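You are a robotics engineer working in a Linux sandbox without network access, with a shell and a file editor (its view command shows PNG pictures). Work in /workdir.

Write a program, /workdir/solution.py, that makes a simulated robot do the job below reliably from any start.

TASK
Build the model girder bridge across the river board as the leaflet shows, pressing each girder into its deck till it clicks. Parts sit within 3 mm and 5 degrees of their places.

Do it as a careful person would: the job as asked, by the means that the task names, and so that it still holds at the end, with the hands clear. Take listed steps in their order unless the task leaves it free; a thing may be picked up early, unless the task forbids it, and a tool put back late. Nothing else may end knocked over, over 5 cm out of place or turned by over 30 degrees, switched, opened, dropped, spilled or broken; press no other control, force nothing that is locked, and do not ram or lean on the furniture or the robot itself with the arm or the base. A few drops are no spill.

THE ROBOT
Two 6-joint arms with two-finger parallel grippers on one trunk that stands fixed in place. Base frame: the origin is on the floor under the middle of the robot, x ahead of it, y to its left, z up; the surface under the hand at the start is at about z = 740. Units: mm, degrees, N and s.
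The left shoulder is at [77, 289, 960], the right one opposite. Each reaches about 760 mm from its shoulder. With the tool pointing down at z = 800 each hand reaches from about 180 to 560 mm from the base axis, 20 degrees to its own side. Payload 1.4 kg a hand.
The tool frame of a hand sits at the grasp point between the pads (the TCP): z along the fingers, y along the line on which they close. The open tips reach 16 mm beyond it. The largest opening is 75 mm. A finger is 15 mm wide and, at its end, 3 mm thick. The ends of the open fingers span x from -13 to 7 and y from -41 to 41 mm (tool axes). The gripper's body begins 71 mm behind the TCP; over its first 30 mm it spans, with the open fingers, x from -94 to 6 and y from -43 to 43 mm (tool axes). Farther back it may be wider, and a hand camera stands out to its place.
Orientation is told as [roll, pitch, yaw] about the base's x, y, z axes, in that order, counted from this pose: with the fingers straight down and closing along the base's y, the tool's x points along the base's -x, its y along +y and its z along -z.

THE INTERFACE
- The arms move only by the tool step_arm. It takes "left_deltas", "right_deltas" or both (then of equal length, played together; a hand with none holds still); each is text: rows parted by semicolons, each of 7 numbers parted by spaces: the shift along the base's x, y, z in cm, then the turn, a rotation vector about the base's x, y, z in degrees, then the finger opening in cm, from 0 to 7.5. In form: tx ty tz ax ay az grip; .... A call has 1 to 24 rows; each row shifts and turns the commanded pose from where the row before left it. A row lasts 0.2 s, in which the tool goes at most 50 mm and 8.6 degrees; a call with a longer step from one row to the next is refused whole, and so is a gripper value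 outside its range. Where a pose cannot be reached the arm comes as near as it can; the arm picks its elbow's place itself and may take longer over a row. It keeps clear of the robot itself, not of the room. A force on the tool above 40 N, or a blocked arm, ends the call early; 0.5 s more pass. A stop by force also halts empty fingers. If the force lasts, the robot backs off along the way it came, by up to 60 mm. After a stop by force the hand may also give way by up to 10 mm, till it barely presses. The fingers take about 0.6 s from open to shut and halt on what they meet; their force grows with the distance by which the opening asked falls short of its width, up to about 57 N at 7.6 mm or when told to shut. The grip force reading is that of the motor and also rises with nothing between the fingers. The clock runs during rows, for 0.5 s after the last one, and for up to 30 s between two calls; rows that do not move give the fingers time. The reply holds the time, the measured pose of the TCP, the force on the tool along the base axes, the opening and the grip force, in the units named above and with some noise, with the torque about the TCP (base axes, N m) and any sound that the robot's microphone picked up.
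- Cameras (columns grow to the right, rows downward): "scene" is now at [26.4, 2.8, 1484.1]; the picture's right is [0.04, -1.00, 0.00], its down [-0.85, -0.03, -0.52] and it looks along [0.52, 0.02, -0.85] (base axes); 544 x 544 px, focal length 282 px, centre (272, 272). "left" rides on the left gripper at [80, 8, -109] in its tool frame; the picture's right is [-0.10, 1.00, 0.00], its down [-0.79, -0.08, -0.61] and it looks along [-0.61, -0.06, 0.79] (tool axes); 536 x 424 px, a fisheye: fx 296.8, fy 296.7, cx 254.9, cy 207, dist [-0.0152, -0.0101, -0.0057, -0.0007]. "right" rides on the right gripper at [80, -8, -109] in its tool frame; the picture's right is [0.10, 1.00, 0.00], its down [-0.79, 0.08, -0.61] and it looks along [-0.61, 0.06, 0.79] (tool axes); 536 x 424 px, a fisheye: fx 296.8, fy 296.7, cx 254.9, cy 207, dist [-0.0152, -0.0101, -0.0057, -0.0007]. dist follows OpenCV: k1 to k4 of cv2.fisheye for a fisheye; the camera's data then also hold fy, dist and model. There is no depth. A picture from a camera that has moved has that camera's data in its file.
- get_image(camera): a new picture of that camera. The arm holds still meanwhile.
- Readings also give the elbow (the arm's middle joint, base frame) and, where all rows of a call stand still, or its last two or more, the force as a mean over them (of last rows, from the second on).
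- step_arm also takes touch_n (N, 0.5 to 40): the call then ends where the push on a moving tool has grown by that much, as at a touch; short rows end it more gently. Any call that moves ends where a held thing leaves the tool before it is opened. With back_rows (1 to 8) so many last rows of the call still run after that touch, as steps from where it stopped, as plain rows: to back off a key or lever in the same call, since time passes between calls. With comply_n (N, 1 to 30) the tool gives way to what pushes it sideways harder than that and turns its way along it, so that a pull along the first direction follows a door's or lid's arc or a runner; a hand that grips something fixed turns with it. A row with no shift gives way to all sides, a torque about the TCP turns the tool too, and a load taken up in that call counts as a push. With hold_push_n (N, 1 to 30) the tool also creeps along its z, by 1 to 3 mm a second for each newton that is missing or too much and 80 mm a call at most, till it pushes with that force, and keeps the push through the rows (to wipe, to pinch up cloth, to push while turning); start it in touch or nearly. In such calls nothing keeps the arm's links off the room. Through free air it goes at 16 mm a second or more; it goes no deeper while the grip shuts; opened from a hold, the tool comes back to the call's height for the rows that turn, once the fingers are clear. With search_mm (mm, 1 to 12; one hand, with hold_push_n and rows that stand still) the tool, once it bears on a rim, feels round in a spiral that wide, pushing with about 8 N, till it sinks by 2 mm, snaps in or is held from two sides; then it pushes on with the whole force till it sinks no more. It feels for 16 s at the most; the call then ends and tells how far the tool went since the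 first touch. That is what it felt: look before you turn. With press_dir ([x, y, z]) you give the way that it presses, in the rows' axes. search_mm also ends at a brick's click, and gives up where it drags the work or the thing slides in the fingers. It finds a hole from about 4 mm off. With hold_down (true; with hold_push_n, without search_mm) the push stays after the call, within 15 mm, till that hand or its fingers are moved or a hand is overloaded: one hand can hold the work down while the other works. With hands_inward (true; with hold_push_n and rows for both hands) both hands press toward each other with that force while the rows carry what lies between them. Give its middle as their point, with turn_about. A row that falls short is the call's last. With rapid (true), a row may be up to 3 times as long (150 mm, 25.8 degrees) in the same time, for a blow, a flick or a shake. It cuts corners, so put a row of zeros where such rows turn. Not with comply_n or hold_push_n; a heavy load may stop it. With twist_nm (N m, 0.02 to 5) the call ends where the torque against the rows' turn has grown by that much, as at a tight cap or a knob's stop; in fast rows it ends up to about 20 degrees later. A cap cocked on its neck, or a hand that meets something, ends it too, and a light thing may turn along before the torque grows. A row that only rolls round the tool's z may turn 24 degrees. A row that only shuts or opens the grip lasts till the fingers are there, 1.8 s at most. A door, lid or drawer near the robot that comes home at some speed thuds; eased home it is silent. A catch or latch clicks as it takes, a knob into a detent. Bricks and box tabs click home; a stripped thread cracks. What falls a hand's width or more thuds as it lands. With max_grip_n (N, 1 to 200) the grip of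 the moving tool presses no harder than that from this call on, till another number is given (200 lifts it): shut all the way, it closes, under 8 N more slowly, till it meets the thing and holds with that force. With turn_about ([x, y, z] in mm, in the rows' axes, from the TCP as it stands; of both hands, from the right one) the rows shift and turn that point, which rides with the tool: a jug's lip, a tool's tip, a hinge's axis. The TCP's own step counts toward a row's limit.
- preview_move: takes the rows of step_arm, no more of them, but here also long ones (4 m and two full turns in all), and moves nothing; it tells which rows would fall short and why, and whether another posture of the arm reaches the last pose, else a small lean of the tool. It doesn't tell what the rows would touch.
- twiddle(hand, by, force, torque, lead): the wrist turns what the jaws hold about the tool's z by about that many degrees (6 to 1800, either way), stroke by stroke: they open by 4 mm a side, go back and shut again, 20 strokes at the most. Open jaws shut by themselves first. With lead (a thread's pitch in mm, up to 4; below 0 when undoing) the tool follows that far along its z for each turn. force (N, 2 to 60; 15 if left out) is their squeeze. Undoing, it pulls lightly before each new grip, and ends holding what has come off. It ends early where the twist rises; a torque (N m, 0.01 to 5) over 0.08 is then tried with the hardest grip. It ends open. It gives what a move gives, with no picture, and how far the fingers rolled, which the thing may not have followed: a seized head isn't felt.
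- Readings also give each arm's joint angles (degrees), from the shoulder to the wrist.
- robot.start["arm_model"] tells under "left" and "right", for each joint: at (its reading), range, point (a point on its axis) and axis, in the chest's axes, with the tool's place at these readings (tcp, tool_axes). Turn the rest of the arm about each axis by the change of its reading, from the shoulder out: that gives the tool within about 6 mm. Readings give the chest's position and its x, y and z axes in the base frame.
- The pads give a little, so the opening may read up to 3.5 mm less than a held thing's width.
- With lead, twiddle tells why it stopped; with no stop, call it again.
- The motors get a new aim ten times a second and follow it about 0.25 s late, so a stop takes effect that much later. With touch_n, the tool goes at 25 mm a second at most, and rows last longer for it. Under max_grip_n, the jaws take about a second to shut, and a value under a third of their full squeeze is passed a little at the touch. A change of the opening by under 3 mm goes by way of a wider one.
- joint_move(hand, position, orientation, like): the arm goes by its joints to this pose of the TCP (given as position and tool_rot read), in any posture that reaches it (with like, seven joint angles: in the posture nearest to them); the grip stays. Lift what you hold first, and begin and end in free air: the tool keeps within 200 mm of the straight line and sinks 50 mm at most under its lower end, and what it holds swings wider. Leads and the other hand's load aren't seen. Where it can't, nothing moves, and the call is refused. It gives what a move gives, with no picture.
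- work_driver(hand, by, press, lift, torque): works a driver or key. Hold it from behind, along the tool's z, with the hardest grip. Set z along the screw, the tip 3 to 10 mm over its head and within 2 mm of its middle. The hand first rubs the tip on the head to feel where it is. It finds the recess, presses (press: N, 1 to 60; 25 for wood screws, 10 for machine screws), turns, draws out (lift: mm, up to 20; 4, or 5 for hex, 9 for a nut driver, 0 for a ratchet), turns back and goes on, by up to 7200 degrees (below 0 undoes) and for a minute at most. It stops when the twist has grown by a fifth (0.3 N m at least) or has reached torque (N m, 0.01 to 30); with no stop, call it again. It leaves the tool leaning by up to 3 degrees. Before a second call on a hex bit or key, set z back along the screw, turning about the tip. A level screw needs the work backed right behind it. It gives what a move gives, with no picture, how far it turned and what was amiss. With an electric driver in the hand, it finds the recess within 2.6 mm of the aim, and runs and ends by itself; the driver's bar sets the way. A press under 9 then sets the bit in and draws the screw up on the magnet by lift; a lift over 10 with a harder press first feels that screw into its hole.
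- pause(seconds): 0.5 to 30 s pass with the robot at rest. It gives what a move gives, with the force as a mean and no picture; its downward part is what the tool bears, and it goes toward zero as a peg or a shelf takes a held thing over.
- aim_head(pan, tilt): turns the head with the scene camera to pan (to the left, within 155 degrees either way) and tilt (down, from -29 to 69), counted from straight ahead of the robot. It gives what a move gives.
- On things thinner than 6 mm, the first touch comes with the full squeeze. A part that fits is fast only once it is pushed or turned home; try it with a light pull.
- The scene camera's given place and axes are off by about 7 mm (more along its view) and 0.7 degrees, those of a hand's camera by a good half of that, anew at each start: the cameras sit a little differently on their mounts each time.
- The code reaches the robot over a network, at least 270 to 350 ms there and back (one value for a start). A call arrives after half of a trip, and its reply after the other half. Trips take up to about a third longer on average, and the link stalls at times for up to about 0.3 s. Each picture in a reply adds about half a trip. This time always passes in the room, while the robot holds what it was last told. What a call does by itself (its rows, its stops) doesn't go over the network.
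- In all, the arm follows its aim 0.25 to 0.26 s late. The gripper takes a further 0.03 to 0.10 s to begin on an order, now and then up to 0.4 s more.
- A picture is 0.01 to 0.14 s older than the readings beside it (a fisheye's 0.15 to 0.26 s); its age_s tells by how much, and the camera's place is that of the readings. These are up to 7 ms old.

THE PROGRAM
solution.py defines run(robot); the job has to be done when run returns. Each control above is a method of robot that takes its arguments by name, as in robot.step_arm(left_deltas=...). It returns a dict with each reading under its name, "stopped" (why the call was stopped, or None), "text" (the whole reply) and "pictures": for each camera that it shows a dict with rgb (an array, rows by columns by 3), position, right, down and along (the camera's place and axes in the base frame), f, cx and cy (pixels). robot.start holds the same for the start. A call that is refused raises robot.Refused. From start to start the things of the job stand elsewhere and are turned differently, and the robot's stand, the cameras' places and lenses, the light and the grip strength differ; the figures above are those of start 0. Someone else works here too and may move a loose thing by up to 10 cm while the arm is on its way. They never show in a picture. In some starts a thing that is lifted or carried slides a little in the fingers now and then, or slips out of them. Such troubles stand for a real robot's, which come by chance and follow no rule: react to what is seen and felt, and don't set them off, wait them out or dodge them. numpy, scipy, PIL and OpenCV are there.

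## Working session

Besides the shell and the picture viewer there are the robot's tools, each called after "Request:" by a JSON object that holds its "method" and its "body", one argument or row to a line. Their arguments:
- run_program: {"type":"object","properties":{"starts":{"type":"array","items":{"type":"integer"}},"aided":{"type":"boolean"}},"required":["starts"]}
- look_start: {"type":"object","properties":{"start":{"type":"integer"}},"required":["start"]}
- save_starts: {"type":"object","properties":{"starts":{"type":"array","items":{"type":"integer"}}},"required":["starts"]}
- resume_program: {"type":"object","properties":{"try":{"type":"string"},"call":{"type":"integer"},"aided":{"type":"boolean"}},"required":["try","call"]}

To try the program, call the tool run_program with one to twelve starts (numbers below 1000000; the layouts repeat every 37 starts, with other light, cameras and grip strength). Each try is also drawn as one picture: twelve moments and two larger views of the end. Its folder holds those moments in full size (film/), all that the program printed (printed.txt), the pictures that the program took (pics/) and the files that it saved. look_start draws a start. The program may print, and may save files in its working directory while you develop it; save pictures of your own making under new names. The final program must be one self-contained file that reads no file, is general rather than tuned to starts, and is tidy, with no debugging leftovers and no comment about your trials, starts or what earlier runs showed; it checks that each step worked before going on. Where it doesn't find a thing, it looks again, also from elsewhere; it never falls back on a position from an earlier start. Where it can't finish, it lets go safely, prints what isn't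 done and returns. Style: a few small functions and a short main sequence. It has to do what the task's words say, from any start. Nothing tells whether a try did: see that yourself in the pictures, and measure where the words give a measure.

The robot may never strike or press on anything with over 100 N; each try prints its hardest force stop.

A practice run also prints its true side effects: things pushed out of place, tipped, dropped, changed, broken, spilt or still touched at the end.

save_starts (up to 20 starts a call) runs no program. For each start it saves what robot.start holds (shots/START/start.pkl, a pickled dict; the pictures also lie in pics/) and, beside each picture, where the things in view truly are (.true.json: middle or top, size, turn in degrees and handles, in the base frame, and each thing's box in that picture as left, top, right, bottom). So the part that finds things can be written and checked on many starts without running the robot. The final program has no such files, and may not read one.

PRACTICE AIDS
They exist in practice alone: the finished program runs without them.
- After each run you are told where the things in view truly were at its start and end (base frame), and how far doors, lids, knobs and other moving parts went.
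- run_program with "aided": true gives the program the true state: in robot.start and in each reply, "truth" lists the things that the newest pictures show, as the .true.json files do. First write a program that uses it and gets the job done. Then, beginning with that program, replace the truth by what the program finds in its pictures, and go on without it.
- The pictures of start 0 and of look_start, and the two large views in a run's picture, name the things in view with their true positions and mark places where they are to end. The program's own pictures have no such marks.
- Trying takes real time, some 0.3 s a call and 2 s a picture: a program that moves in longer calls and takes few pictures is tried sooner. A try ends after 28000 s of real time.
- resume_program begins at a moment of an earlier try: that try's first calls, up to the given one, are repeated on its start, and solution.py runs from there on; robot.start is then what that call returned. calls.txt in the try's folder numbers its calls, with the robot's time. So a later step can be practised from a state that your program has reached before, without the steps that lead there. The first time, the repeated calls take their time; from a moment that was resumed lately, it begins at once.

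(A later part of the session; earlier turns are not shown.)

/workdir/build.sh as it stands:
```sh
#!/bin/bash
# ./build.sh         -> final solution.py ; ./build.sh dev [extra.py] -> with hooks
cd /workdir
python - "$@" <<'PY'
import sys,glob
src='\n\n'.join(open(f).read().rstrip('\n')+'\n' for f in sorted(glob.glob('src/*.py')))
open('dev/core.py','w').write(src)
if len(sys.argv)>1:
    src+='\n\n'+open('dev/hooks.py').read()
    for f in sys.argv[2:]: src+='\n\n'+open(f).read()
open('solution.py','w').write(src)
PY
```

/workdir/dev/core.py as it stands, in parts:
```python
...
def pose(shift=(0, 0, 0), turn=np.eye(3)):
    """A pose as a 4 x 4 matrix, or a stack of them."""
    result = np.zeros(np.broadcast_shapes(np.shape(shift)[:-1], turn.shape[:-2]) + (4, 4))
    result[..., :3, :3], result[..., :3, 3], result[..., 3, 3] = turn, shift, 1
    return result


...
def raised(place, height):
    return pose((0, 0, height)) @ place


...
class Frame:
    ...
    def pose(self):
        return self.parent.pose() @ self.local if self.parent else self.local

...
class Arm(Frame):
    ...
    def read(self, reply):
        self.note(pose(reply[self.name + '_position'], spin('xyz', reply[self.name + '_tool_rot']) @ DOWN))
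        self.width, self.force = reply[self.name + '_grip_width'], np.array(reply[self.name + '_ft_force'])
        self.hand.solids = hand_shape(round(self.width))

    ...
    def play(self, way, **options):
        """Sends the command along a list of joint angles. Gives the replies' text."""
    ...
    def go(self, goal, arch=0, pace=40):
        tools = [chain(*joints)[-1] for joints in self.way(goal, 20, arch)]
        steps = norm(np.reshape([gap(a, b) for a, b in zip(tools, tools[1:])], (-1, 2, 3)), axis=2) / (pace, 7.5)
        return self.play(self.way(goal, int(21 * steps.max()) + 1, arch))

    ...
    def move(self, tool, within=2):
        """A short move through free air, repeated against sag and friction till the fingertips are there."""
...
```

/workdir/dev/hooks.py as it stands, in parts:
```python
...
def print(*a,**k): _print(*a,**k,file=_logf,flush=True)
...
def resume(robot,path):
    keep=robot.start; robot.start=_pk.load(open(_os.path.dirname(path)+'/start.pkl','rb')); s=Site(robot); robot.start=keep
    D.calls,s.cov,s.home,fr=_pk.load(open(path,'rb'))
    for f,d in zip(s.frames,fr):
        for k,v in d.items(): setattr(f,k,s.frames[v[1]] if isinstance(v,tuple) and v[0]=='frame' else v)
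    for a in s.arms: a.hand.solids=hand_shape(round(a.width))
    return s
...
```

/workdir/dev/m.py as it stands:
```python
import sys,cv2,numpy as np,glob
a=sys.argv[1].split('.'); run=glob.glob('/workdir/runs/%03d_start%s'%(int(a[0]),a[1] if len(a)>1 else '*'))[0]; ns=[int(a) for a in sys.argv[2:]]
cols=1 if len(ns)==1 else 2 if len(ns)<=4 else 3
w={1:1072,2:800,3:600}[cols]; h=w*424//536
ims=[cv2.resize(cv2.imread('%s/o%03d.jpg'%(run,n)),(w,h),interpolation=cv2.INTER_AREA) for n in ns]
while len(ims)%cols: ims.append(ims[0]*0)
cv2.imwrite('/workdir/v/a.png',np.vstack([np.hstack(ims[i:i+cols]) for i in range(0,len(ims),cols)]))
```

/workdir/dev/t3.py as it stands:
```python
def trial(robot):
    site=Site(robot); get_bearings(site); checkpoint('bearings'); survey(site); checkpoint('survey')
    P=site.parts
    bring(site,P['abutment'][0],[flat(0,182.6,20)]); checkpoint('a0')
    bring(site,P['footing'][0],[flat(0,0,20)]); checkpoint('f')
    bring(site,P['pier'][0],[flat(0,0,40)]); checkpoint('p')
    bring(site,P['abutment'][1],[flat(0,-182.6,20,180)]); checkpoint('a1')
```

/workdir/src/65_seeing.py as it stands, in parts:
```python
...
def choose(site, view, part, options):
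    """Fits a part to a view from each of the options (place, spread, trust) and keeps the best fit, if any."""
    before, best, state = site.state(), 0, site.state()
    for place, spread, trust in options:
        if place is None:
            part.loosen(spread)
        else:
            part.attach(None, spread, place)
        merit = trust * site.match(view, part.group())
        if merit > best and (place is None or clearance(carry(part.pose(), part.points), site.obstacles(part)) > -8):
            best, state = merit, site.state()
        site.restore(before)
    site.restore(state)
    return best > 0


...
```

Request:
{"method": "run_program", "body": {
  "starts": [18],
  "aided": true
}}

```text
start 18: the program crashed; ended at 7 s after 3 calls; force stops 0; side effects: none; picture: runs/013_start18/film.png
truly, at the start (base frame, mm): river board middle [488.0, -24.0, 755.0], turned -90.0 degrees; stone abutment middle [452.0, 248.0, 779.0], turned 91.0 degrees; stone abutment middle [523.0, 480.0, 773.0], turned 140.0 degrees; pointed pier footing middle [275.0, 410.0, 754.0], turned 113.0 degrees; stone pier middle [494.0, 368.0, 768.0], turned -107.0 degrees; top bracing middle [264.0, -98.0, 757.0], turned -86.0 degrees; top bracing middle [255.0, 52.0, 757.0], turned -86.0 degrees; bridge deck middle [352.0, -126.0, 760.0], turned -86.0 degrees; bridge deck middle [339.0, 90.0, 760.0], turned -86.0 degrees; lattice girder middle [347.0, -399.0, 787.0], turned -85.0 degrees; lattice girder middle [397.0, -395.0, 787.0], turned -85.0 degrees; lattice girder middle [447.0, -391.0, 787.0], turned -85.0 degrees; lattice girder middle [497.0, -387.0, 787.0], turned -85.0 degrees; masonry board middle [389.0, 308.0, 743.0], turned -87.0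 degrees; deck board middle [303.0, -21.0, 746.0], turned -86.0 degrees; girder board middle [422.0, -393.0, 750.0], turned -85.0 degrees
truly, at the end (base frame, mm): river board middle [488.0, -24.0, 755.0], turned -90.0 degrees; stone abutment middle [452.0, 248.0, 779.0], turned 91.0 degrees; stone abutment middle [523.0, 480.0, 773.0], turned 140.0 degrees; pointed pier footing middle [275.0, 410.0, 754.0], turned 113.0 degrees; stone pier middle [494.0, 368.0, 768.0], turned -107.0 degrees; top bracing middle [264.0, -98.0, 757.0], turned -86.0 degrees; top bracing middle [255.0, 52.0, 757.0], turned -86.0 degrees; bridge deck middle [352.0, -126.0, 760.0], turned -86.0 degrees; bridge deck middle [339.0, 90.0, 760.0], turned -86.0 degrees; lattice girder middle [347.0, -399.0, 787.0], turned -85.0 degrees; lattice girder middle [397.0, -395.0, 787.0], turned -85.0 degrees; lattice girder middle [447.0, -391.0, 787.0], turned -85.0 degrees; lattice girder middle [497.0, -387.0, 787.0], turned -85.0 degrees; masonry board middle [389.0, 308.0, 743.0], turned -87.0 degrees; girder board middle [422.0, -393.0, 750.0], turned -85.0 degrees
calls 3 t 6.2 cpu 2
Traceback (most recent call last):
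  File "solution.py", line 1250, in run
    try: (globals().get('trial') or _run)(robot)
         ~~~~~~~~~~~~~~~~~~~~~~~~~~~~~~~~^^^^^^^
  File "solution.py", line 1258, in trial
    site=Site(robot); get_bearings(site); checkpoint('bearings'); survey(site); checkpoint('survey')
                      ~~~~~~~~~~~~^^^^^^
  File "solution.py", line 1113, in get_bearings
    if find(site, View(picture, site.head), site.river, (550, 0), 200, [TABLE]):
       ~~~~^^^^^^^^^^^^^^^^^^^^^^^^^^^^^^^^^^^^^^^^^^^^^^^^^^^^^^^^^^^^^^^^^^^^
  File "solution.py", line 945, in find
    part.known = choose(site, view, part, options + stays(part) * part.known)
                 ~~~~~~^^^^^^^^^^^^^^^^^^^^^^^^^^^^^^^^^^^^^^^^^^^^^^^^^^^^^^
  File "solution.py", line 1218, in choose
    bodies=b.group(); view.rec['place']=view.place; view.rec['fits'].append((b.name,ok,[(x.name,x.pose()) for x in bodies])); view.rec['bodies']=[(x.name,x.pose()) for x in dict.fromkeys(site.bodies()+[b]*ok)]
                                                                                                                                                                                                         ~~~^~~
TypeError: can't multiply sequence by non-int of type 'numpy.bool'
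```

```bash
cd /workdir; sed -i 's/    return best > 0$/    return bool(best > 0)/' src/65_seeing.py; ./build.sh dev dev/t3.py
```

```text
(no output)
```

Request:
{"method": "run_program", "body": {
  "starts": [18],
  "aided": true
}}

```text
start 18: the program crashed; ended at 373 s after 197 calls; force stops 0; side effects: bridge pier is still touched; picture: runs/014_start18/film.png
truly, at the start (base frame, mm): river board middle [488.0, -24.0, 755.0], turned -90.0 degrees; stone abutment middle [452.0, 248.0, 779.0], turned 91.0 degrees; stone abutment middle [523.0, 480.0, 773.0], turned 140.0 degrees; pointed pier footing middle [275.0, 410.0, 754.0], turned 113.0 degrees; stone pier middle [494.0, 368.0, 768.0], turned -107.0 degrees; top bracing middle [264.0, -98.0, 757.0], turned -86.0 degrees; top bracing middle [255.0, 52.0, 757.0], turned -86.0 degrees; bridge deck middle [352.0, -126.0, 760.0], turned -86.0 degrees; bridge deck middle [339.0, 90.0, 760.0], turned -86.0 degrees; lattice girder middle [347.0, -399.0, 787.0], turned -85.0 degrees; lattice girder middle [397.0, -395.0, 787.0], turned -85.0 degrees; lattice girder middle [447.0, -391.0, 787.0], turned -85.0 degrees; lattice girder middle [497.0, -387.0, 787.0], turned -85.0 degrees; masonry board middle [389.0, 308.0, 743.0], turned -87.0 degrees; deck board middle [303.0, -21.0, 746.0], turned -86.0 degrees; girder board middle [422.0, -393.0, 750.0], turned -85.0 degrees
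truly, at the end (base frame, mm): river board middle [488.0, -24.0, 755.0], turned -90.0 degrees; stone abutment middle [488.0, 158.0, 793.0], turned 90.0 degrees; stone abutment middle [523.0, 480.0, 773.0], turned 140.0 degrees; pointed pier footing middle [488.0, -24.0, 774.0], turned -90.0 degrees; stone pier middle [487.0, -25.0, 826.0], turned -90.0 degrees; top bracing middle [264.0, -98.0, 757.0], turned -86.0 degrees; top bracing middle [255.0, 52.0, 757.0], turned -86.0 degrees; bridge deck middle [352.0, -126.0, 760.0], turned -86.0 degrees; bridge deck middle [339.0, 90.0, 760.0], turned -86.0 degrees; lattice girder middle [347.0, -399.0, 787.0], turned -85.0 degrees; lattice girder middle [397.0, -395.0, 787.0], turned -85.0 degrees; lattice girder middle [447.0, -391.0, 787.0], turned -85.0 degrees; lattice girder middle [497.0, -387.0, 787.0], turned -85.0 degrees; deck board middle [303.0, -21.0, 746.0], turned -86.0 degrees; bridge leaflet middle [743.0, -55.0, 873.0], turned -82.0 degrees; girder board middle [422.0, -393.0, 750.0], turned -85.0 degrees
calls 197 t 372.1 cpu 61
Traceback (most recent call last):
  File "solution.py", line 1250, in run
    try: (globals().get('trial') or _run)(robot)
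         ~~~~~~~~~~~~~~~~~~~~~~~~~~~~~~~~^^^^^^^
  File "solution.py", line 1262, in trial
    bring(site,P['pier'][0],[flat(0,0,40)]); checkpoint('p')
    ~~~~~^^^^^^^^^^^^^^^^^^^^^^^^^^^^^^^^^^
  File "solution.py", line 1078, in bring
    set_down(site, arm, part, place, part.kind.depth)
    ~~~~~~~~^^^^^^^^^^^^^^^^^^^^^^^^^^^^^^^^^^^^^^^^^
  File "solution.py", line 1048, in set_down
    check(site, arm, part, site.river)
    ~~~~~^^^^^^^^^^^^^^^^^^^^^^^^^^^^^
  File "solution.py", line 998, in check
    raise Trouble(f'the {part.name} is not where it was')
<run_path>.Trouble: the pier is not where it was
```

```bash
cd /workdir; sed -n '/checkpoint bearings/,$p' runs/014_start18/log.txt | cut -c1-190
```

```text
== checkpoint bearings call 20 t 51.5 cpu 5
  swing left 21 at [270. 440. 975.] miss [-0.13 -0.22 -0.2   0.09  0.57  0.11] q [34.  4. 11. 73. -2. -3.]
  swing right 22 at [ 359.14 -367.19  929.38] miss [ 0.86 -1.87 -0.73 -0.13 -0.25 -0.39] q [-14.   8.  17.  56.   3.  -2.]
  #23 river board ok 0.73/191 0.73/191 d[-1.1 -5.3 -4.2 -0.7  0.4  0.3] err[4.2 5.1 0.8 0.7]
  #23 rack ok 0.62/244 0.07/-325 0.61/240 0.09/-356 0.08/-250 0.07/-301 d[ 431.8 -389.   741.    -0.3   -0.3    5.6] err[9.1 4.9 0.4 0.5]
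  swing right 24 at [ 354.87 -360.89  894.88] miss [ 0.25  0.99  1.43 -0.08 -0.31  0.1 ] q [-13.   1.  33.  36.   2.  -2.]
  #25 river board ok 0.73/184 0.73/184 d[-1.2 -0.3 -0.3 -0.1  0.1  0.2] err[4.1 5.7 0.6 0.6]
  #25 rack ok 0.63/260 0.17/-269 0.19/-233 0.08/-387 0.41/5 0.09/-341 d[ 0.7  0.2 -0.1 -0.1 -0.2 -0. ] err[9.1 4.4 0.3 0.4]
  swing right 26 at [ 258.03 -159.66  938.44] miss [-1.57  1.19 -0.45 -0.17  0.53 -0.05] q [34.  3. 20. 66.  2. -1.]
  #27 river board ok 0.82/140 0.83/142 d[-2.2  0.7 -1.9  0.2  0.4 -0.1] err[4.3 5.  0.7 0.5]
  #27 deck ok 0.73/169 0.74/174 0.58/94 0.57/92 0.72/165 0.47/38 d[ 356.8 -122.7  752.6   -0.3   -0.6 -175.9] err[ 5.4  4.6 -0.   0. ]
  #27 deck NO 0.21/-30 0.34/-8 0.31/-10 0.15/-105 0.13/-114 0.17/-47 d[0. 0. 0. 0. 0. 0.] err
  #27 bracing ok 0.69/88 0.69/89 0.69/88 0.69/88 0.16/-72 0.27/-31 d[ 270.3  -93.5  749.     3.     1.8 -175.5] err[ 5.9  4.4 -3.9  0.4]
  #27 bracing ok 0.33/-9 0.23/-22 0.67/56 0.65/53 0.22/-30 0.24/-26 d[ 257.9   54.5  752.5    1.7   -0.2 -175.9] err[ 3.9  1.2 -0.8  0.1]
  swing right 28 at [ 313.69 -138.96  868.72] miss [ 2.61 -0.38  0.53  0.18 -0.6  -0.27] q [32.  3. 38. 31.  2. -1.]
  #29 river board ok 0.80/284 0.80/285 d[ 1.6 -1.3  0.4  0.  -0.1 -0.3] err[5.7 4.5 0.6 0.4]
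  #29 deck ok 0.70/207 0.53/81 0.51/66 0.52/66 0.52/89 0.51/56 d[   0.4   -0.    -0.5    0.    -0.7 -179.8] err[ 6.7  3.3 -0.6  0.2]
  swing right 30 at [259.78 -93.35 867.42] miss [-1.14 -0.52 -0.62 -0.11  0.58  0.2 ] q [45. 17. 21. 52.  3. -1.]
  #31 river board ok 0.79/206 0.79/206 d[-1.3  0.8 -1.3  0.1  0.2  0.1] err[5.8 4.8 0.6 0.4]
  #31 bracing ok 0.70/118 0.71/121 0.70/117 0.70/119 0.29/-36 0.27/-35 d[-0.7 -0.6  1.1  0.1  0.9  0.3] err[ 6.7  2.6 -3.1  0.6]
  swing right 32 at [ 270. -440.  975.] miss [-1.51 -0.31  1.74 -0.2   0.06  0.12] q [-35.   5.  10.  75.   2.  -2.]
  swing left 33 at [249.9   51.12 871.94] miss [-0.49  0.03 -0.42  0.   -0.46  0.13] q [-52.  22.  13.  54.  -1. -18.]
  #34 river board ok 0.81/216 0.81/217 d[-2.7 -3.4  1.1 -0.4  0.2 -0.2] err[6.  4.8 0.6 0.3]
  #34 bracing ok 0.65/101 0.65/98 0.65/94 0.37/-12 0.25/-63 0.13/-112 d[  0.3   1.1  -1.9  -2.2   1.3 179.8] err[ 4.7  2.6 -2.6 -0.2]
  swing left 35 at [261.12 128.91 939.6 ] miss [ 0.25  1.59  1.2   0.01  0.29 -0.3 ] q [-42.   8.  15.  65.  -1.  -6.]
  #36 river board ok 0.80/170 0.80/171 d[-0.   3.  -0.7  0.2  0.2  0.1] err[6.1 4.9 0.6 0.3]
  #36 deck ok 0.76/194 0.60/112 0.51/63 0.58/95 0.53/69 0.58/99 d[343.   94.1 752.    0.3   0.2   4.2] err[ 4.3  4.  -0.7  0.1]
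  swing left 37 at [301.94 115.42 869.54] miss [ 2.72 -1.66 -0.04 -0.28 -0.44  0.27] q [-39.   3.  37.  29.  -0.  -5.]
  #38 river board ok 0.78/312 0.78/312 d[ 0.4  1.1  0.9 -0.1 -0.2  0.2] err[6.3 4.7 0.6 0.3]
  #38 deck ok 0.73/228 0.73/227 0.54/88 0.54/103 0.54/79 0.50/72 d[ 0.8 -0.6 -0.8 -0.3 -0.6 -0.1] err[ 5.2  3.3 -1.2  0.1]
  swing left 39 at [260.22 337.97 939.6 ] miss [-1.87  0.02 -0.27 -0.24  0.65 -0.04] q [11. -6. 29. 65. -1. -4.]
  #40 river board ok 0.79/125 0.79/127 d[-4.4  3.7 -8.8  0.7  0.6 -0.3] err[6.5 4.7 0.6 0.2]
  #40 abutment NO 0.17/-46 0.24/-27 0.13/-15 0.19/-17 0.21/-6 0.33/-1 d[0. 0. 0. 0. 0. 0.] err
  #40 abutment NO 0.24/-27 0.19/-35 0.12/-34 0.17/-35 0.25/-7 0.25/-5 d[0. 0. 0. 0. 0. 0.] err
  #40 footing ok 0.67/30 0.22/-25 0.21/-27 0.21/-22 0.28/-15 0.10/-43 d[275.9 413.9 739.4   0.8   0.7  23.9] err[0.7 3.9 0.5 0.9]
  #40 pier NO 0.13/-28 0.13/-19 0.13/-18 0.13/-20 0.17/-17 0.14/-13 d[0. 0. 0. 0. 0. 0.] err
  swing left 41 at [268.4  402.08 883.99] miss [ 0.29 -0.01 -0.08  0.39 -0.1  -0.22] q [27.  5. 32. 52. -0. -3.]
  #42 river board ok 0.59/63 0.59/64 d[-0.8  1.9 -2.4  0.4 -0.2 -0.2] err[6.4 4.8 0.6 0.3]
  #42 footing ok 0.74/49 0.14/-44 0.16/-34 0.21/-20 0.16/-32 0.72/47 d[ 0.3 -0.  -0.6 -0.8 -1.7  0. ] err[-0.2  3.8  0.3  1. ]
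  swing left 43 at [377.   336.4  930.67] miss [-0.9  -0.62  0.03 -0.25  0.03  0.17] q [ 6. 11. 14. 54.  0. -3.]
  #44 river board ok 0.68/160 0.69/162 d[-1.8 -1.4  0.4 -0.1  0.  -0.4] err[6.3 4.8 0.6 0.2]
  #44 abutment ok 0.46/10 0.46/10 0.18/-32 0.19/-27 0.17/-32 0.25/-19 d[456.3 251.5 745.9  -0.7  -0.7   1.5] err[ 4.2  3.3 -0.2  0.4]
  #44 abutment NO 0.25/-22 0.23/-25 0.20/-7 0.12/-11 0.21/-10 0.20/-10 d[0. 0. 0. 0. 0. 0.] err
  #44 pier ok 0.70/32 0.20/-17 0.70/31 0.36/-4 0.39/-1 0.63/8 d[496.4 374.5 747.5   0.3  -1.1 163.8] err[3.  5.9 1.7 0.7]
  swing left 45 at [434.25 249.22 869.78] miss [ 0.74 -0.1   0.6  -0.3   0.02  0.15] q [-9. 17. 20. 31.  0. -4.]
  #46 river board ok 0.77/298 0.77/298 d[ 0.6  0.1  1.  -0.  -0.2  0. ] err[6.4 4.2 0.5 0.2]
  #46 abutment ok 0.78/52 0.78/52 0.20/-41 0.55/31 0.15/-62 0.13/-59 d[-1.4  1.9  1.3  1.2  0.6 -0.2] err[3.8 4.4 0.7 0.1]
  swing left 47 at [446.9  358.27 888.81] miss [-1.59 -0.16 -0.64 -0.09  0.32  0.14] q [ 8. 19. 14. 36.  0. -3.]
  #48 river board ok 0.80/157 0.80/157 d[ 0.5  0.5 -0.4  0.1 -0.2 -0.2] err[6.6 4.2 0.5 0.1]
  #48 pier ok 0.72/44 0.70/42 0.29/-11 0.18/-29 0.34/-7 0.24/-17 d[ -0.8   0.2   0.6   0.4  -2.  180. ] err[2.1 6.3 1.9 0.7]
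  swing left 49 at [306.75 424.49 930.67] miss [-0.79 -1.19 -0.59 -0.16  0.29  0.12] q [27.  1. 23. 53.  0. -3.]
  #50 river board ok 0.72/55 0.73/56 d[ 1.7  2.1 -1.5  0.2 -0.1  0.1] err[6.5 4.3 0.4 0.2]
  #50 abutment ok 0.60/26 0.22/-12 0.24/-18 0.23/-11 0.29/-9 0.24/-13 d[524.3 487.3 742.    0.1  -0.3  51.2] err[1.4 7.  2.1 1.2]
  swing left 51 at [505.27 473.84 866.41] miss [ 2.01  0.58  0.01  0.07 -0.12 -0.02] q [ 21.  39. -11.  41.   0.  -3.]
  #52 river board NO 0.00/-6 0.00/-6 d[0. 0. 0. 0. 0. 0.] err
  #52 abutment ok 0.71/74 0.21/-39 0.71/74 0.38/-4 0.15/-51 0.23/-29 d[ 2.9  0.6  3.2  0.5 -0.5 -0.3] err[ 7.5 10.6  6.7  0.8]
== checkpoint survey call 52 t 138.2 cpu 36
  take abutment 1 104 0.07966781847806818 [[ 0.34  0.   -0.94]
 [-4.62  0.   48.83]]
  swing left 53 at [434.43 252.01 842.33] miss [ 1.17 -0.56 -0.5   0.1  -0.46  0.21] q [ -8.  20.  23.  26.   3. -11.]
  #54 abutment ok 0.66/54 0.66/55 d[ 1.   0.6  1.1  0.1 -0.2 -0.1] err[ 4.1  4.9  0.7 -0. ]
  move left 55 calls 1 at [443.93 252.42 816.17] miss [ 0.4   0.25  0.55  0.06 -0.1  -0.01]
  #56 abutment ok 0.74/66 0.74/66 d[ 0.4  0.9  0.1  0.  -0.1  0.1] err[4.1 4.9 0.7 0. ]
  move left 57 calls 1 at [451.49 252.74 795.49] miss [ 0.49  0.82 -0.63 -0.24  0.08 -0.02]
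  #58 abutment ok 0.72/55 0.73/56 d[ 0.4  0.7  0.2  0.1 -0.1  0.1] err[4.1 5.  0.7 0. ]
  move left 59 calls 1 at [451.49 252.79 795.51] miss [-0.62 -0.36  0.19 -0.19  0.01 -0.24]
  move left 61 calls 1 at [453.01 253.46 817.24] miss [ 0.73  0.2   3.16 -0.08 -0.28  0.05]
  #62 abutment ok 0.70/43 0.70/44 d[ 1.6  0.3  0.2 -0.2 -0.3  0.1] err[4.8 6.2 1.7 1.1]
  route 0 0.0088208166918279
  swing left 63 at [490.34 163.37 840.33] miss [-0.58 -0.02 -2.11  0.16  0.28  0.21] q [-19.  35.   0.  34.   6. -21.]
  #64 abutment ok 0.67/39 0.67/40 d[-0.2  0.1  0.   0.1  0.  -0. ] err[5.2 5.2 1.1 0.9]
  #64 river board ok 0.79/193 0.79/193 d[ 0.1 -0.3  0.9  0.2 -0.1 -0. ] err[6.8 4.6 0.4 0.1]
  move left 69 calls 5 at [490.35 163.29 826.32] miss [-1.05  0.05  0.22  0.01  0.42 -0.17]
  #70 abutment ok 0.65/36 0.65/36 d[-0.1  0.   0.   0.   0.   0. ] err[5.7 6.1 0.8 0.3]
  #70 river board ok 0.78/192 0.78/192 d[ 1.1  0.6  1.   0.  -0.2  0.1] err[6.8 4.7 0.4 0.1]
   hover 18 [-0.74  0.63  1.23 -0.02  0.21 -0.06]
  move left 75 calls 5 at [490.3  163.34 820.3 ] miss [ 0.5   0.15  1.73 -0.01  0.03  0.03]
  #76 abutment ok 0.64/35 0.64/36 d[-0.  0.  0.  0.  0.  0.] err[4.9 6.1 0.3 0.1]
  #76 river board ok 0.79/200 0.79/200 d[ 0.4  0.6 -0.   0.1 -0.1  0.1] err[6.7 4.7 0.4 0.1]
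   hover 12 [ 0.62  0.73  1.96  0.06 -0.06  0.11]
  move left 81 calls 5 at [490.23 163.37 820.3 ] miss [ 0.69 -0.6  -0.37 -0.12 -0.16 -0.07]
  #82 abutment ok 0.65/37 0.65/36 d[-0.  0.  0.  0.  0.  0.] err[ 5.6  5.9 -0.6  0.2]
  #82 river board ok 0.78/198 0.78/201 d[ 0.5  0.7 -0.5  0.1 -0.   0.1] err[6.7 4.7 0.4 0.2]
   hover 12 [ 0.98 -0.06 -0.67 -0.07 -0.17  0.04]
  move left 87 calls 5 at [490.24 163.42 820.29] miss [-0.82 -0.54 -0.98  0.09  0.16 -0.19]
  #88 abutment ok 0.66/37 0.65/37 d[-0.  0. -0.  0.  0.  0.] err[ 5.2  5.8 -0.   0.4]
  #88 river board ok 0.78/194 0.78/194 d[ 0.5  0.6 -0.2  0.  -0.   0.1] err[6.7 4.8 0.4 0.2]
   hover 12 [-0.73  0.1  -1.07  0.11  0.12 -0.13]
  #90 abutment ok 0.65/36 0.65/36 d[ 0.  0. -0.  0.  0.  0.] err[ 5.2  5.6 -0.1  0.2]
  #90 river board ok 0.79/202 0.78/201 d[-0.5 -0.1 -0.1 -0.   0.1 -0. ] err[6.7 4.8 0.4 0.2]
   down 7 [-0.76  0.36  8.12 -0.    0.12  0.09] [-0.02  0.18 -0.05 -0.31  0.06  0.08] [-0.8  0.1  1.1]
  #92 abutment ok 0.64/35 0.64/35 d[ 0.  0.  0.  0. -0.  0.] err[5.7 5.6 0.  0.2]
  #92 river board ok 0.78/205 0.79/206 d[ 0.2 -0.1  0.3 -0.  -0.1 -0. ] err[6.7 4.8 0.4 0.2]
   down 0 [-0.85  0.31  0.88 -0.04  0.18  0.1 ] [-0.06  0.15 -0.01 -0.23  0.11  0.05] [-0.3 -0.3  0.5]
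  #94 abutment ok 0.64/34 0.64/34 d[ 0. -0.  0.  0. -0.  0.] err[5.3 5.8 0.2 0.3]
  #94 river board ok 0.78/205 0.78/206 d[-0.3  0.2 -0.1  0.   0.   0. ] err[6.6 4.9 0.4 0.2]
   down -2 [-0.73  0.27  0.24 -0.05  0.15  0.1 ] [-0.06  0.29  0.09 -0.55  0.07  0.07] [ 0.7 -0.1  1.9]
  move left 97 calls 1 at [480.14 163.32 834.8 ] miss [-1.1  -0.69  1.19 -0.   -0.04  0.28]
  move left 98 calls 1 at [470.87 163.13 860.69] miss [ 0.06  0.48 -0.56  0.15  0.04  0.34]
  #99 river board ok 0.71/281 0.71/280 d[-0.6 -2.   1.2 -0.2 -0.  -0.3] err[6.7 4.8 0.5 0.2]
  #99 abutment ok 0.56/31 0.56/31 d[ 0.1  0.  -0.   0.  -0.  -0. ] err[5.3 5.6 0.  0.4]
   left [-0.72  0.34  0.    0.14 -0.21  0.19]
== checkpoint a0 call 99 t 203.7 cpu 42
  take footing 1 110 17.081001196073863 [[-0.17  0.   -0.98]
 [-0.58  0.   23.23]]
  swing left 100 at [283.28 417.61 811.56] miss [-1.15 -1.95 -2.74 -1.27  0.22 -0.35] q [27. 24. 28. 45.  1.  1.]
  #101 footing ok 0.74/51 0.74/51 d[-2.   1.   1.3  0.1  0.5  0. ] err[1.2 4.1 0.3 0.9]
  move left 103 calls 2 at [278.95 415.66 784.67] miss [-0.34  0.06 -0.02  0.19 -0.08  0.12]
  #104 footing ok 0.76/56 0.77/57 d[ 0.5 -0.4 -0.  -0.2 -0.3 -0. ] err[1.3 4.1 0.2 0.9]
  move left 105 calls 1 at [275.63 413.95 762.94] miss [ 0.18 -0.03 -0.71 -0.02 -0.26  0.21]
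  #106 footing ok 0.71/50 0.72/51 d[ 0.2 -0.1 -0.1 -0.3 -0.2 -0. ] err[1.3 4.1 0.2 0.9]
  move left 107 calls 1 at [275.6  413.98 762.89] miss [ 0.54 -0.28 -0.26 -0.12  0.07 -0.2 ]
  move left 109 calls 1 at [274.65 413.38 784.83] miss [-1.3  -0.74  1.83 -0.01  0.22 -0.02]
  #110 footing ok 0.68/32 0.69/33 d[-0.2 -0.1  0.6  0.9  0.5  0. ] err[1.5 4.5 0.9 0.9]
  route 22 15.48149975025181
  swing left 112 at [475.47  71.85 804.57] miss [ 0.45  1.2   0.03  0.09 -0.48 -0.24] q [-39.  56. -25.  60.   8.  79.]
  #113 footing ok 0.53/15 0.55/17 d[ 0.1 -0.   0.1  0.1 -0.3 -0. ] err[5.  4.4 2.5 0.4]
  #113 river board ok 0.69/188 0.69/191 d[ 0.4 -0.5  1.  -0.  -0.7  0.3] err[6.5 4.8 0.4 0.2]
  move left 118 calls 5 at [475.21  72.09 790.3 ] miss [ 0.86 -0.35  0.17 -0.33 -0.26  0.09]
  #119 footing ok 0.52/13 0.52/14 d[-0.   0.   0.1  0.1  0.  -0. ] err[5.3 5.1 1.3 0. ]
  #119 river board ok 0.75/208 0.75/210 d[-0.4  0.5 -0.   0.1 -0.1  0. ] err[6.4 4.8 0.4 0.2]
   hover 8 [ 0.56 -0.03  0.24 -0.29 -0.37  0.13]
  move left 122 calls 3 at [475.15  72.18 784.19] miss [ 0.13  0.02 -0.02  0.05  0.13 -0.17]
  #123 footing ok 0.50/12 0.51/12 d[-0.  -0.   0.   0.1  0.  -0. ] err[6.1 4.7 1.4 0.3]
  #123 river board ok 0.76/207 0.76/208 d[ 0.5  0.2 -0.2 -0.  -0.1  0.1] err[6.4 4.9 0.4 0.2]
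   hover 2 [ 0.41  0.2  -0.31 -0.02  0.   -0.08]
  #125 footing ok 0.51/12 0.52/13 d[-0.  0.  0.  0.  0.  0.] err[ 6.8  5.5 -0.1  0.3]
  #125 river board ok 0.75/205 0.75/207 d[ 0.6  0.4 -0.8 -0.  -0.   0. ] err[6.5 4.9 0.4 0.2]
   down -3 [ 0.09  0.44  1.28  0.41 -0.11  0.03] [ 0.02  0.16  0.4  -0.66 -0.39  0.1 ] [-1.2  0.8  4.6]
  #127 footing ok 0.51/12 0.51/13 d[-0.  0. -0.  0.  0. -0.] err[6.7 5.6 1.2 0.2]
  #127 river board ok 0.75/208 0.76/208 d[ 0.3  0.4  0.3 -0.  -0.   0. ] err[6.6 5.1 0.4 0.1]
   down 0 [ 0.17  0.45  1.54  0.45 -0.05  0.  ] [ 0.03 -0.04  0.39 -0.51 -0.38  0.07] [-4.7  3.8  2. ]
  #129 footing ok 0.50/11 0.51/12 d[-0.  0.  0.  0.  0.  0.] err[7.  5.8 0.3 0.2]
  #129 river board ok 0.75/204 0.75/206 d[ 0.3  0.5 -0.3 -0.  -0.   0.1] err[6.7 5.2 0.4 0.1]
   down -2 [ 0.35  0.43  1.28  0.49 -0.01  0.05] [ 0.   -0.04  0.66 -0.87 -0.37  0.12] [-3.8  2.4  5. ]
  move left 132 calls 1 at [473.61  68.29 811.04] miss [-1.1  -0.33  5.25 -0.1  -0.14  0.25]
  move left 133 calls 1 at [471.58  63.84 838.11] miss [-0.06 -1.19 -0.63  0.14 -0.    0.05]
  #134 river board ok 0.73/303 0.73/312 d[-2.3 -2.1  1.1 -0.3  0.1 -0.2] err[6.5 5.3 0.4 0.1]
  #134 footing ok 0.70/46 0.70/47 d[ 0.   0.   0.1  0.  -0.1 -0. ] err[6.6 5.5 2.2 0. ]
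   left [ 0.38  0.38  1.89  0.47 -0.29 -0.1 ]
  take footing 0 105 3.2883272238939103 [[-0.34  0.   -0.94]
 [ 4.62 -0.   21.83]]
  swing left 136 at [270. 440. 975.] miss [ 0.54  2.27 -2.79 -0.57  0.16 -0.19] q [34.  4. 11. 73.  1. -3.]
  swing right 138 at [463.57  52.18 830.3 ] miss [ 1.76  0.95 -0.86  0.16 -0.1   0.14] q [ 40.  56. -34.  49.  10. -21.]
  #139 footing ok 0.71/47 0.72/47 d[-0.1  2.   0.7  0.4 -0.3  0. ] err[ 6.5  5.7  2.2 -0.1]
  move right 144 calls 5 at [468.26  60.84 804.03] miss [ 2.29  1.66  3.48  0.33 -0.44 -0.13]
  #145 footing ok 0.71/44 0.71/44 d[ 0.6  0.7  1.1  0.2 -0.1 -0. ] err[ 6.6  5.7  2.2 -0.1]
  move right 147 calls 2 at [472.19  67.59 783.51] miss [-0.19  0.04 -1.14 -0.11  0.03  0.12]
  #148 footing ok 0.66/36 0.66/37 d[-0.5 -0.1 -0.7 -0.   0.1 -0. ] err[ 6.5  5.7  2.2 -0.1]
  move right 149 calls 1 at [472.15  67.57 783.46] miss [-0.4   0.22  1.45 -0.08 -0.04  0.07]
  move right 151 calls 1 at [472.95  67.56 804.11] miss [ 0.5  -0.12  4.58  0.16 -0.08 -0.  ]
  #152 footing ok 0.68/28 0.67/27 d[ 0.7  0.3  0.2  0.1 -0.2  0.1] err[ 6.7  6.   2.9 -0. ]
  route 1 1.934574799799282
  swing right 153 at [489.81 -19.24 811.94] miss [ 0.4  -1.93 -3.87 -0.15  0.11 -0.21] q [ 33.  53. -24.  45.  -8.  30.]
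  #154 footing ok 0.69/33 0.69/33 d[ 0.  -0.1 -0.1 -0.   0.1  0. ] err[8.2 2.9 2.  0.3]
  #154 river board ok 0.77/462 0.77/462 d[ 2.3 -2.   2.3  0.  -0.3 -0.3] err[6.5 4.7 0.4 0.1]
  move right 159 calls 5 at [489.8  -19.57 798.  ] miss [ 0.12 -0.15 -0.53  0.04  0.04  0.17]
  #160 footing ok 0.63/26 0.63/26 d[-0.  0.  0.  0.  0.  0.] err[ 6.4  5.8 -0.2  0.9]
  #160 river board ok 0.75/421 0.75/422 d[-0.6  0.8  0.6  0.1 -0.1  0.1] err[6.4 4.7 0.4 0.1]
   hover 18 [-0.49  0.58  0.02  0.08 -0.04  0.26]
  move right 165 calls 5 at [489.64 -19.62 792.03] miss [ 1.32  0.55  1.88  0.17 -0.1   0.  ]
  #166 footing ok 0.68/32 0.68/32 d[ 0. -0. -0.  0. -0. -0.] err[6.1 6.  0.3 0.1]
  #166 river board ok 0.75/391 0.75/393 d[-0.2  0.7  0.8 -0.  -0.1  0.2] err[6.3 4.7 0.4 0.1]
   hover 12 [ 1.08  1.36  2.67  0.16 -0.16  0.21]
  move right 171 calls 5 at [489.57 -19.56 792.04] miss [ 0.31 -0.86 -0.31 -0.15  0.34 -0.1 ]
  #172 footing ok 0.64/27 0.64/27 d[ 0.  0. -0. -0. -0.  0.] err[ 6.1  5.5 -0.4  0.2]
  #172 river board ok 0.75/400 0.75/401 d[-0.2  0.7  0.3  0.1 -0.1 -0. ] err[6.2 4.7 0.4 0.1]
   hover 12 [-0.03 -0.26  0.01 -0.07  0.28 -0.11]
  #174 footing ok 0.61/24 0.62/25 d[ 0.  0.  0.  0. -0.  0.] err[ 6.6  4.3 -2.2  0.2]
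  #174 river board ok 0.75/389 0.75/390 d[ 0.1 -0.5 -0.8 -0.1  0.  -0. ] err[6.3 4.7 0.4 0.1]
   down 7 [ 1.26  1.2  11.41  0.19 -0.34  0.13] [-0.    0.24  0.33 -0.27  0.04  0.13] [-1.8 -2.5  1.4]
  #176 footing ok 0.66/29 0.66/30 d[ 0. -0.  0. -0. -0. -0.] err[ 7.2  4.6 -0.7  0.1]
  #176 river board ok 0.74/364 0.75/366 d[ 0.3 -0.5 -0.1  0.   0.  -0.1] err[6.4 4.6 0.4 0.1]
   down 0 [ 0.56  0.43  4.1  -0.01 -0.11  0.11] [ 0.05  0.24  0.48 -0.65 -0.02  0.13] [0.2 0.6 1.6]
  #178 footing ok 0.68/32 0.68/31 d[ 0.  0. -0.  0. -0.  0.] err[ 6.7  4.6 -1.3  0.2]
  #178 river board ok 0.74/353 0.74/353 d[ 0.2 -0.1 -0.1  0.  -0.  -0. ] err[6.5 4.6 0.4 0.1]
   down -2 [ 0.09  0.11  0.48 -0.02 -0.1   0.14] [-0.01  0.28  0.03 -0.2   0.01  0.13] [-3.2 -3.2  0.1]
  move right 181 calls 1 at [482.46 -18.53 810.25] miss [-1.02 -0.78  3.25 -0.12  0.05 -0.33]
  move right 182 calls 1 at [472.92 -18.66 836.05] miss [ 0.11  0.85  0.15 -0.34  0.11 -0.11]
  #183 river board ok 0.77/571 0.77/571 d[ 0.   0.8  1.3  0.  -0.1  0.1] err[6.4 4.6 0.4 0.1]
  #183 footing ok 0.70/40 0.70/40 d[-0.  0. -0.  0. -0.  0.] err[5.9 5.  0.4 0.1]
   left [-0.35  0.4   0.13 -0.07 -0.65  0.04]
== checkpoint f call 183 t 339.9 cpu 55
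  take pier 1 102 0.2305461151624461 [[ 0.5   0.   -0.87]
 [-5.73  0.   30.93]]
  swing right 185 at [ 270. -440.  975.] miss [ 1.02  1.05 -3.98  0.9  -0.21  0.43] q [-35.   5.   9.  76.   1.  -2.]
  swing left 186 at [467.42 382.37 821.62] miss [ 1.83 -0.12  0.43  0.42 -0.77 -0.61] q [ 15.  25.  24.  14. -15.  25.]
  #187 pier ok 0.69/36 0.69/36 d[ 2.2 -1.   1.  -0.1 -1.  -0.5] err[3.1 6.2 1.6 0.3]
  move left 188 calls 1 at [480.81 378.74 796.91] miss [-1.36  0.11 -0.5   0.06  0.18  0.26]
  #189 pier ok 0.63/28 0.63/28 d[ 1.2 -0.1  0.3 -0.1 -0.3 -0.1] err[3.3 6.2 1.4 0.3]
  move left 190 calls 1 at [491.69 375.76 777.77] miss [-0.08  0.68  0.51  0.04  0.23  0.58]
  #191 pier ok 0.50/10 0.50/10 d[ 0.6  0.   0.6 -0.1 -0.2 -0.1] err[3.3 6.2 1.4 0.2]
  move left 192 calls 1 at [491.71 375.79 777.76] miss [-0.66  0.63 -0.07  0.07  0.15  0.24]
  move left 194 calls 1 at [492.27 376.3  799.45] miss [-0.22  0.87  1.75  0.04 -0.04 -0.03]
  #195 pier ok 0.56/12 0.56/12 d[-0.5  0.4 -0.1 -0.1 -0.1 -0.5] err[ 3.   5.8  1.6 -0.3]
  route 0 0.1963194230079241
  swing left 196 at [489.76 -19.25 841.45] miss [-0.16  1.15 -4.43  0.33  0.03  0.4 ] q [-41.  48. -22.  38.  18. -40.]
  #197 pier NO 0.16/-18 0.40/0 d[0. 0. 0. 0. 0. 0.] err
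right [ 6.    3.41 -2.02  0.1  -1.07  0.23] [ 0.63  0.24  0.57 -0.46 -2.14  2.62 -0.    0.    0.   -0.    0.01  0.    0.01  0.48  0.02  0.32 -0.11  0.05] [ 4.35 -2.04  2.38  0.22 -0.02 -0.01
left [12.25 -0.79 -5.22  0.39 -1.23  0.15] [ 0.41  0.04  0.39  2.44  0.03  2.62  0.    0.    0.    0.    0.01 -0.   -0.07  0.4  -0.04  0.27  0.14 -0.1 ] [-3.32  3.23  8.68  0.15 -0.02  0.46]
```

```bash
cd /workdir; python dev/m.py 14 64 92 123 176 191 197
```

```text
(no output)
```

View /workdir/v/a.png

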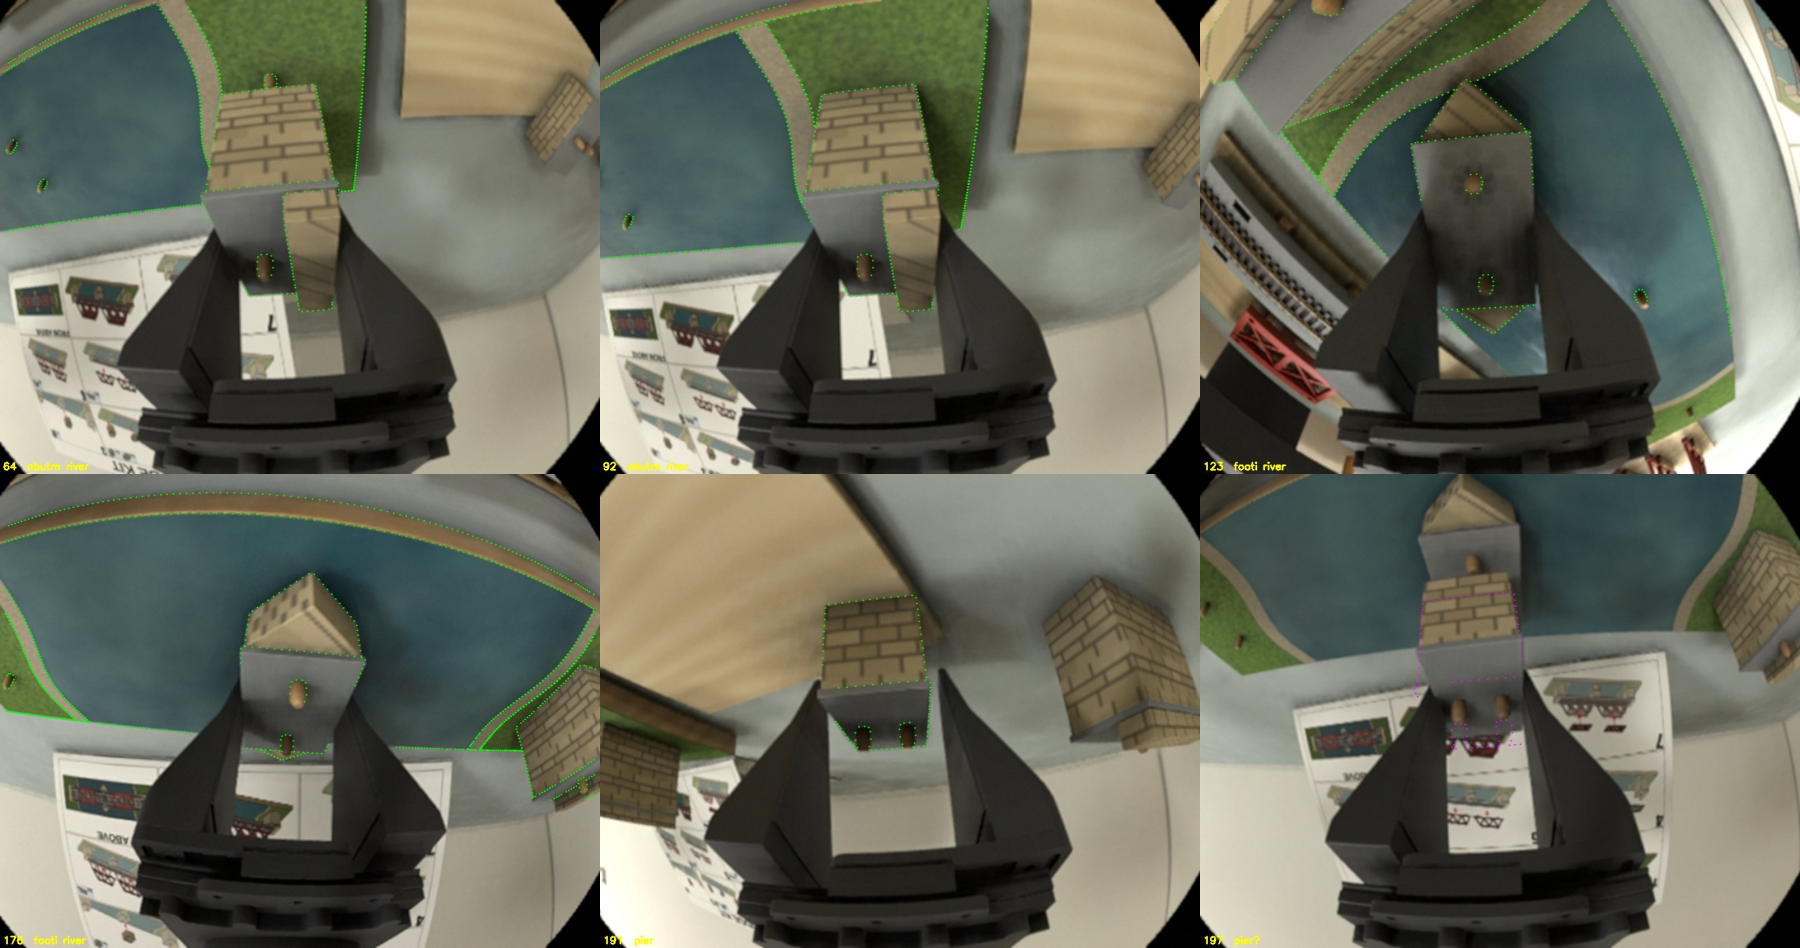

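```bash
cd /workdir; cat > dev/t4.py <<'E'
def trial(robot):
    site=resume(robot,'/workdir/runs/014_start18/ck_a0.pkl'); arm=site.arms[1]
    arm.move(raised(arm.pose(),20)); q0=arm.joints.copy(); arm.rest=q0
    rec=[]
    for d in list(np.arange(1,9)*.1)+list(.8-np.arange(1,17)*.1)+list(-.8+np.arange(1,9)*.1):
        arm.go(q0+d); print('%.1f'%d,arm.joints-q0)
    r=robot.pause(seconds=2); arm.read(r); print('pause',arm.joints-q0)
    for amp in (1.,1.,.6,.6):
      for off in (.3,-.2):
        way=[q0+off+amp*s*f for f in (1,.7,.45,.25,.1) for s in (1,-1)]+[q0+off]
        arm.play(way); print('dither',amp,off,arm.joints-q0-off)
E
./build.sh dev dev/t4.py
```

```text
(no output)
```

Request:
{"method": "resume_program", "body": {
  "try": "014_start18",
  "call": 99,
  "aided": true
}}

```text
start 18: the program ran to its end; ended at 273 s after 42 calls; force stops 0; side effects: none; picture: runs/015_start18/film.png
truly, at the start (base frame, mm): river board middle [488.0, -24.0, 755.0], turned -90.0 degrees; stone abutment middle [452.0, 248.0, 779.0], turned 91.0 degrees; stone abutment middle [523.0, 480.0, 773.0], turned 140.0 degrees; pointed pier footing middle [275.0, 410.0, 754.0], turned 113.0 degrees; stone pier middle [494.0, 368.0, 768.0], turned -107.0 degrees; top bracing middle [264.0, -98.0, 757.0], turned -86.0 degrees; top bracing middle [255.0, 52.0, 757.0], turned -86.0 degrees; bridge deck middle [352.0, -126.0, 760.0], turned -86.0 degrees; bridge deck middle [339.0, 90.0, 760.0], turned -86.0 degrees; lattice girder middle [347.0, -399.0, 787.0], turned -85.0 degrees; lattice girder middle [397.0, -395.0, 787.0], turned -85.0 degrees; lattice girder middle [447.0, -391.0, 787.0], turned -85.0 degrees; lattice girder middle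 [497.0, -387.0, 787.0], turned -85.0 degrees; masonry board middle [389.0, 308.0, 743.0], turned -87.0 degrees; deck board middle [303.0, -21.0, 746.0], turned -86.0 degrees; girder board middle [422.0, -393.0, 750.0], turned -85.0 degrees
truly, at the end (base frame, mm): river board middle [488.0, -24.0, 755.0], turned -90.0 degrees; stone abutment middle [489.0, 158.0, 793.0], turned 90.0 degrees; stone abutment middle [523.0, 480.0, 773.0], turned 140.0 degrees; pointed pier footing middle [275.0, 410.0, 754.0], turned 113.0 degrees; stone pier middle [494.0, 368.0, 768.0], turned -107.0 degrees; top bracing middle [264.0, -98.0, 757.0], turned -86.0 degrees; top bracing middle [255.0, 52.0, 757.0], turned -86.0 degrees; bridge deck middle [352.0, -126.0, 760.0], turned -86.0 degrees; bridge deck middle [339.0, 90.0, 760.0], turned -86.0 degrees; lattice girder middle [347.0, -399.0, 787.0], turned -85.0 degrees; lattice girder middle [397.0, -395.0, 787.0], turned -85.0 degrees; lattice girder middle [447.0, -391.0, 787.0], turned -85.0 degrees; lattice girder middle [497.0, -387.0, 787.0], turned -85.0 degrees; masonry board middle [389.0, 308.0, 743.0], turned -87.0 degrees; deck board middle [303.0, -21.0, 746.0], turned -86.0 degrees; girder board middle [422.0, -393.0, 750.0], turned -85.0 degrees
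calls 141 t 272.4 cpu 1
```

```bash
cd /workdir; cut -c1-90 runs/015_start18/log.txt | head -44
```

```text
  move left 100 calls 1 at [470.74 164.09 880.68] miss [ 0.2  -0.19  0.43 -0.2   0.03 -0.2
0.1 [ 0.11 -0.2   0.5  -0.07  0.02 -0.03]
0.2 [ 0.17 -0.18  0.4   0.17  0.14  0.01]
0.3 [ 0.2  -0.17  0.44  0.15  0.23  0.03]
0.4 [0.34 0.04 0.35 0.46 0.22 0.1 ]
0.5 [0.42 0.22 0.34 0.68 0.39 0.03]
0.6 [0.52 0.26 0.54 0.79 0.43 0.08]
0.7 [0.69 0.3  0.77 0.77 0.52 0.12]
0.8 [0.76 0.28 1.05 0.72 0.49 0.53]
0.7 [0.59 0.53 0.28 1.2  0.67 0.37]
0.6 [0.59 0.43 0.37 1.08 0.61 0.39]
0.5 [0.39 0.48 0.34 0.97 0.65 0.4 ]
0.4 [ 0.25  0.49 -0.24  1.    0.69  0.35]
0.3 [0.3  0.11 0.46 0.38 0.48 0.15]
0.2 [0.19 0.15 0.03 0.56 0.46 0.18]
0.1 [ 0.11  0.06 -0.07  0.39  0.41  0.15]
0.0 [-0.11  0.02 -0.47  0.41  0.45  0.  ]
-0.1 [-0.11  0.05 -0.78  0.62  0.26  0.01]
-0.2 [-0.17 -0.32 -0.34  0.2   0.21  0.01]
-0.3 [-0.32 -0.33 -0.68  0.21  0.2  -0.36]
-0.4 [-0.36 -0.39 -0.63 -0.05  0.07 -0.27]
-0.5 [-0.62 -0.41 -0.89  0.02  0.11 -0.38]
-0.6 [-0.7  -0.75 -0.48 -0.39  0.07 -0.4 ]
-0.7 [-0.75 -0.98 -0.55 -0.49 -0.35 -0.49]
-0.8 [-0.85 -0.99 -0.91 -0.56 -0.35 -0.51]
-0.7 [-0.69 -1.06 -0.4  -0.64 -0.3  -0.51]
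-0.6 [-0.71 -1.04 -0.4  -0.65 -0.21 -0.72]
-0.5 [-0.54 -0.95 -0.42 -0.41 -0.26 -0.69]
-0.4 [-0.56 -0.65 -0.54 -0.2  -0.13 -0.69]
-0.3 [-0.42 -0.68 -0.12 -0.29 -0.2  -0.61]
-0.2 [-0.42 -0.62 -0.17 -0.13 -0.06 -0.62]
-0.1 [-0.22 -0.41 -0.26  0.09 -0.02 -0.58]
0.0 [-0.03 -0.36 -0.17  0.28 -0.02 -0.46]
pause [-0.02 -0.32 -0.23  0.3  -0.02 -0.45]
dither 1.0 0.3 [ 0.03 -0.46  0.1   0.03  0.03 -0.16]
dither 1.0 -0.2 [-0.07 -0.32 -0.08  0.21  0.16 -0.12]
dither 1.0 0.3 [-0.15 -0.45  0.15  0.15  0.21 -0.26]
dither 1.0 -0.2 [-0.15 -0.44  0.08  0.16  0.17 -0.38]
dither 0.6 0.3 [-0.12 -0.41  0.21  0.06  0.23 -0.33]
dither 0.6 -0.2 [-0.26 -0.43  0.05  0.25  0.32 -0.3 ]
dither 0.6 0.3 [-0.08 -0.39 -0.    0.34  0.18 -0.3 ]
dither 0.6 -0.2 [-0.1  -0.4   0.26  0.13  0.06 -0.09]
right [ 6.    2.99 -1.15  0.11 -1.02  0.25] [ 0.7   0.2   0.68 -0.66 -2.19  2.67  0.   -0.
left [11.49  0.82 -5.76  0.43 -1.33  0.13] [ 0.35  0.04  0.34  2.28 -0.    2.4   0.01  0.0
```

```bash
cd /workdir; cat > dev/t4.py <<'E'
def trial(robot):
    site=resume(robot,'/workdir/runs/014_start18/ck_a0.pkl'); arm=site.arms[1]
    arm.move(raised(arm.pose(),20))
    def st(rows):
        r=robot.step_arm(left_deltas=rows); return np.r_[r['left_position'],r['left_tool_rot'],r['left_joint angles']]
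    z='0 0 0 0 0 0 5.4'; p0=st(z); print(p0)
    for i in range(3): print('zero',(st(z)-p0).round(2))
    for name,row in (('x','.03 0 0 0 0 0 5.4'),('-x','-.03 0 0 0 0 0 5.4'),('y','0 .03 0 0 0 0 5.4'),('-z','0 0 -.03 0 0 0 5.4'),('z','0 0 .03 0 0 0 5.4')):
        for i in range(8): print(name,(st(row+';'+z)-p0).round(2))
E
./build.sh dev dev/t4.py
```

```text
(no output)
```

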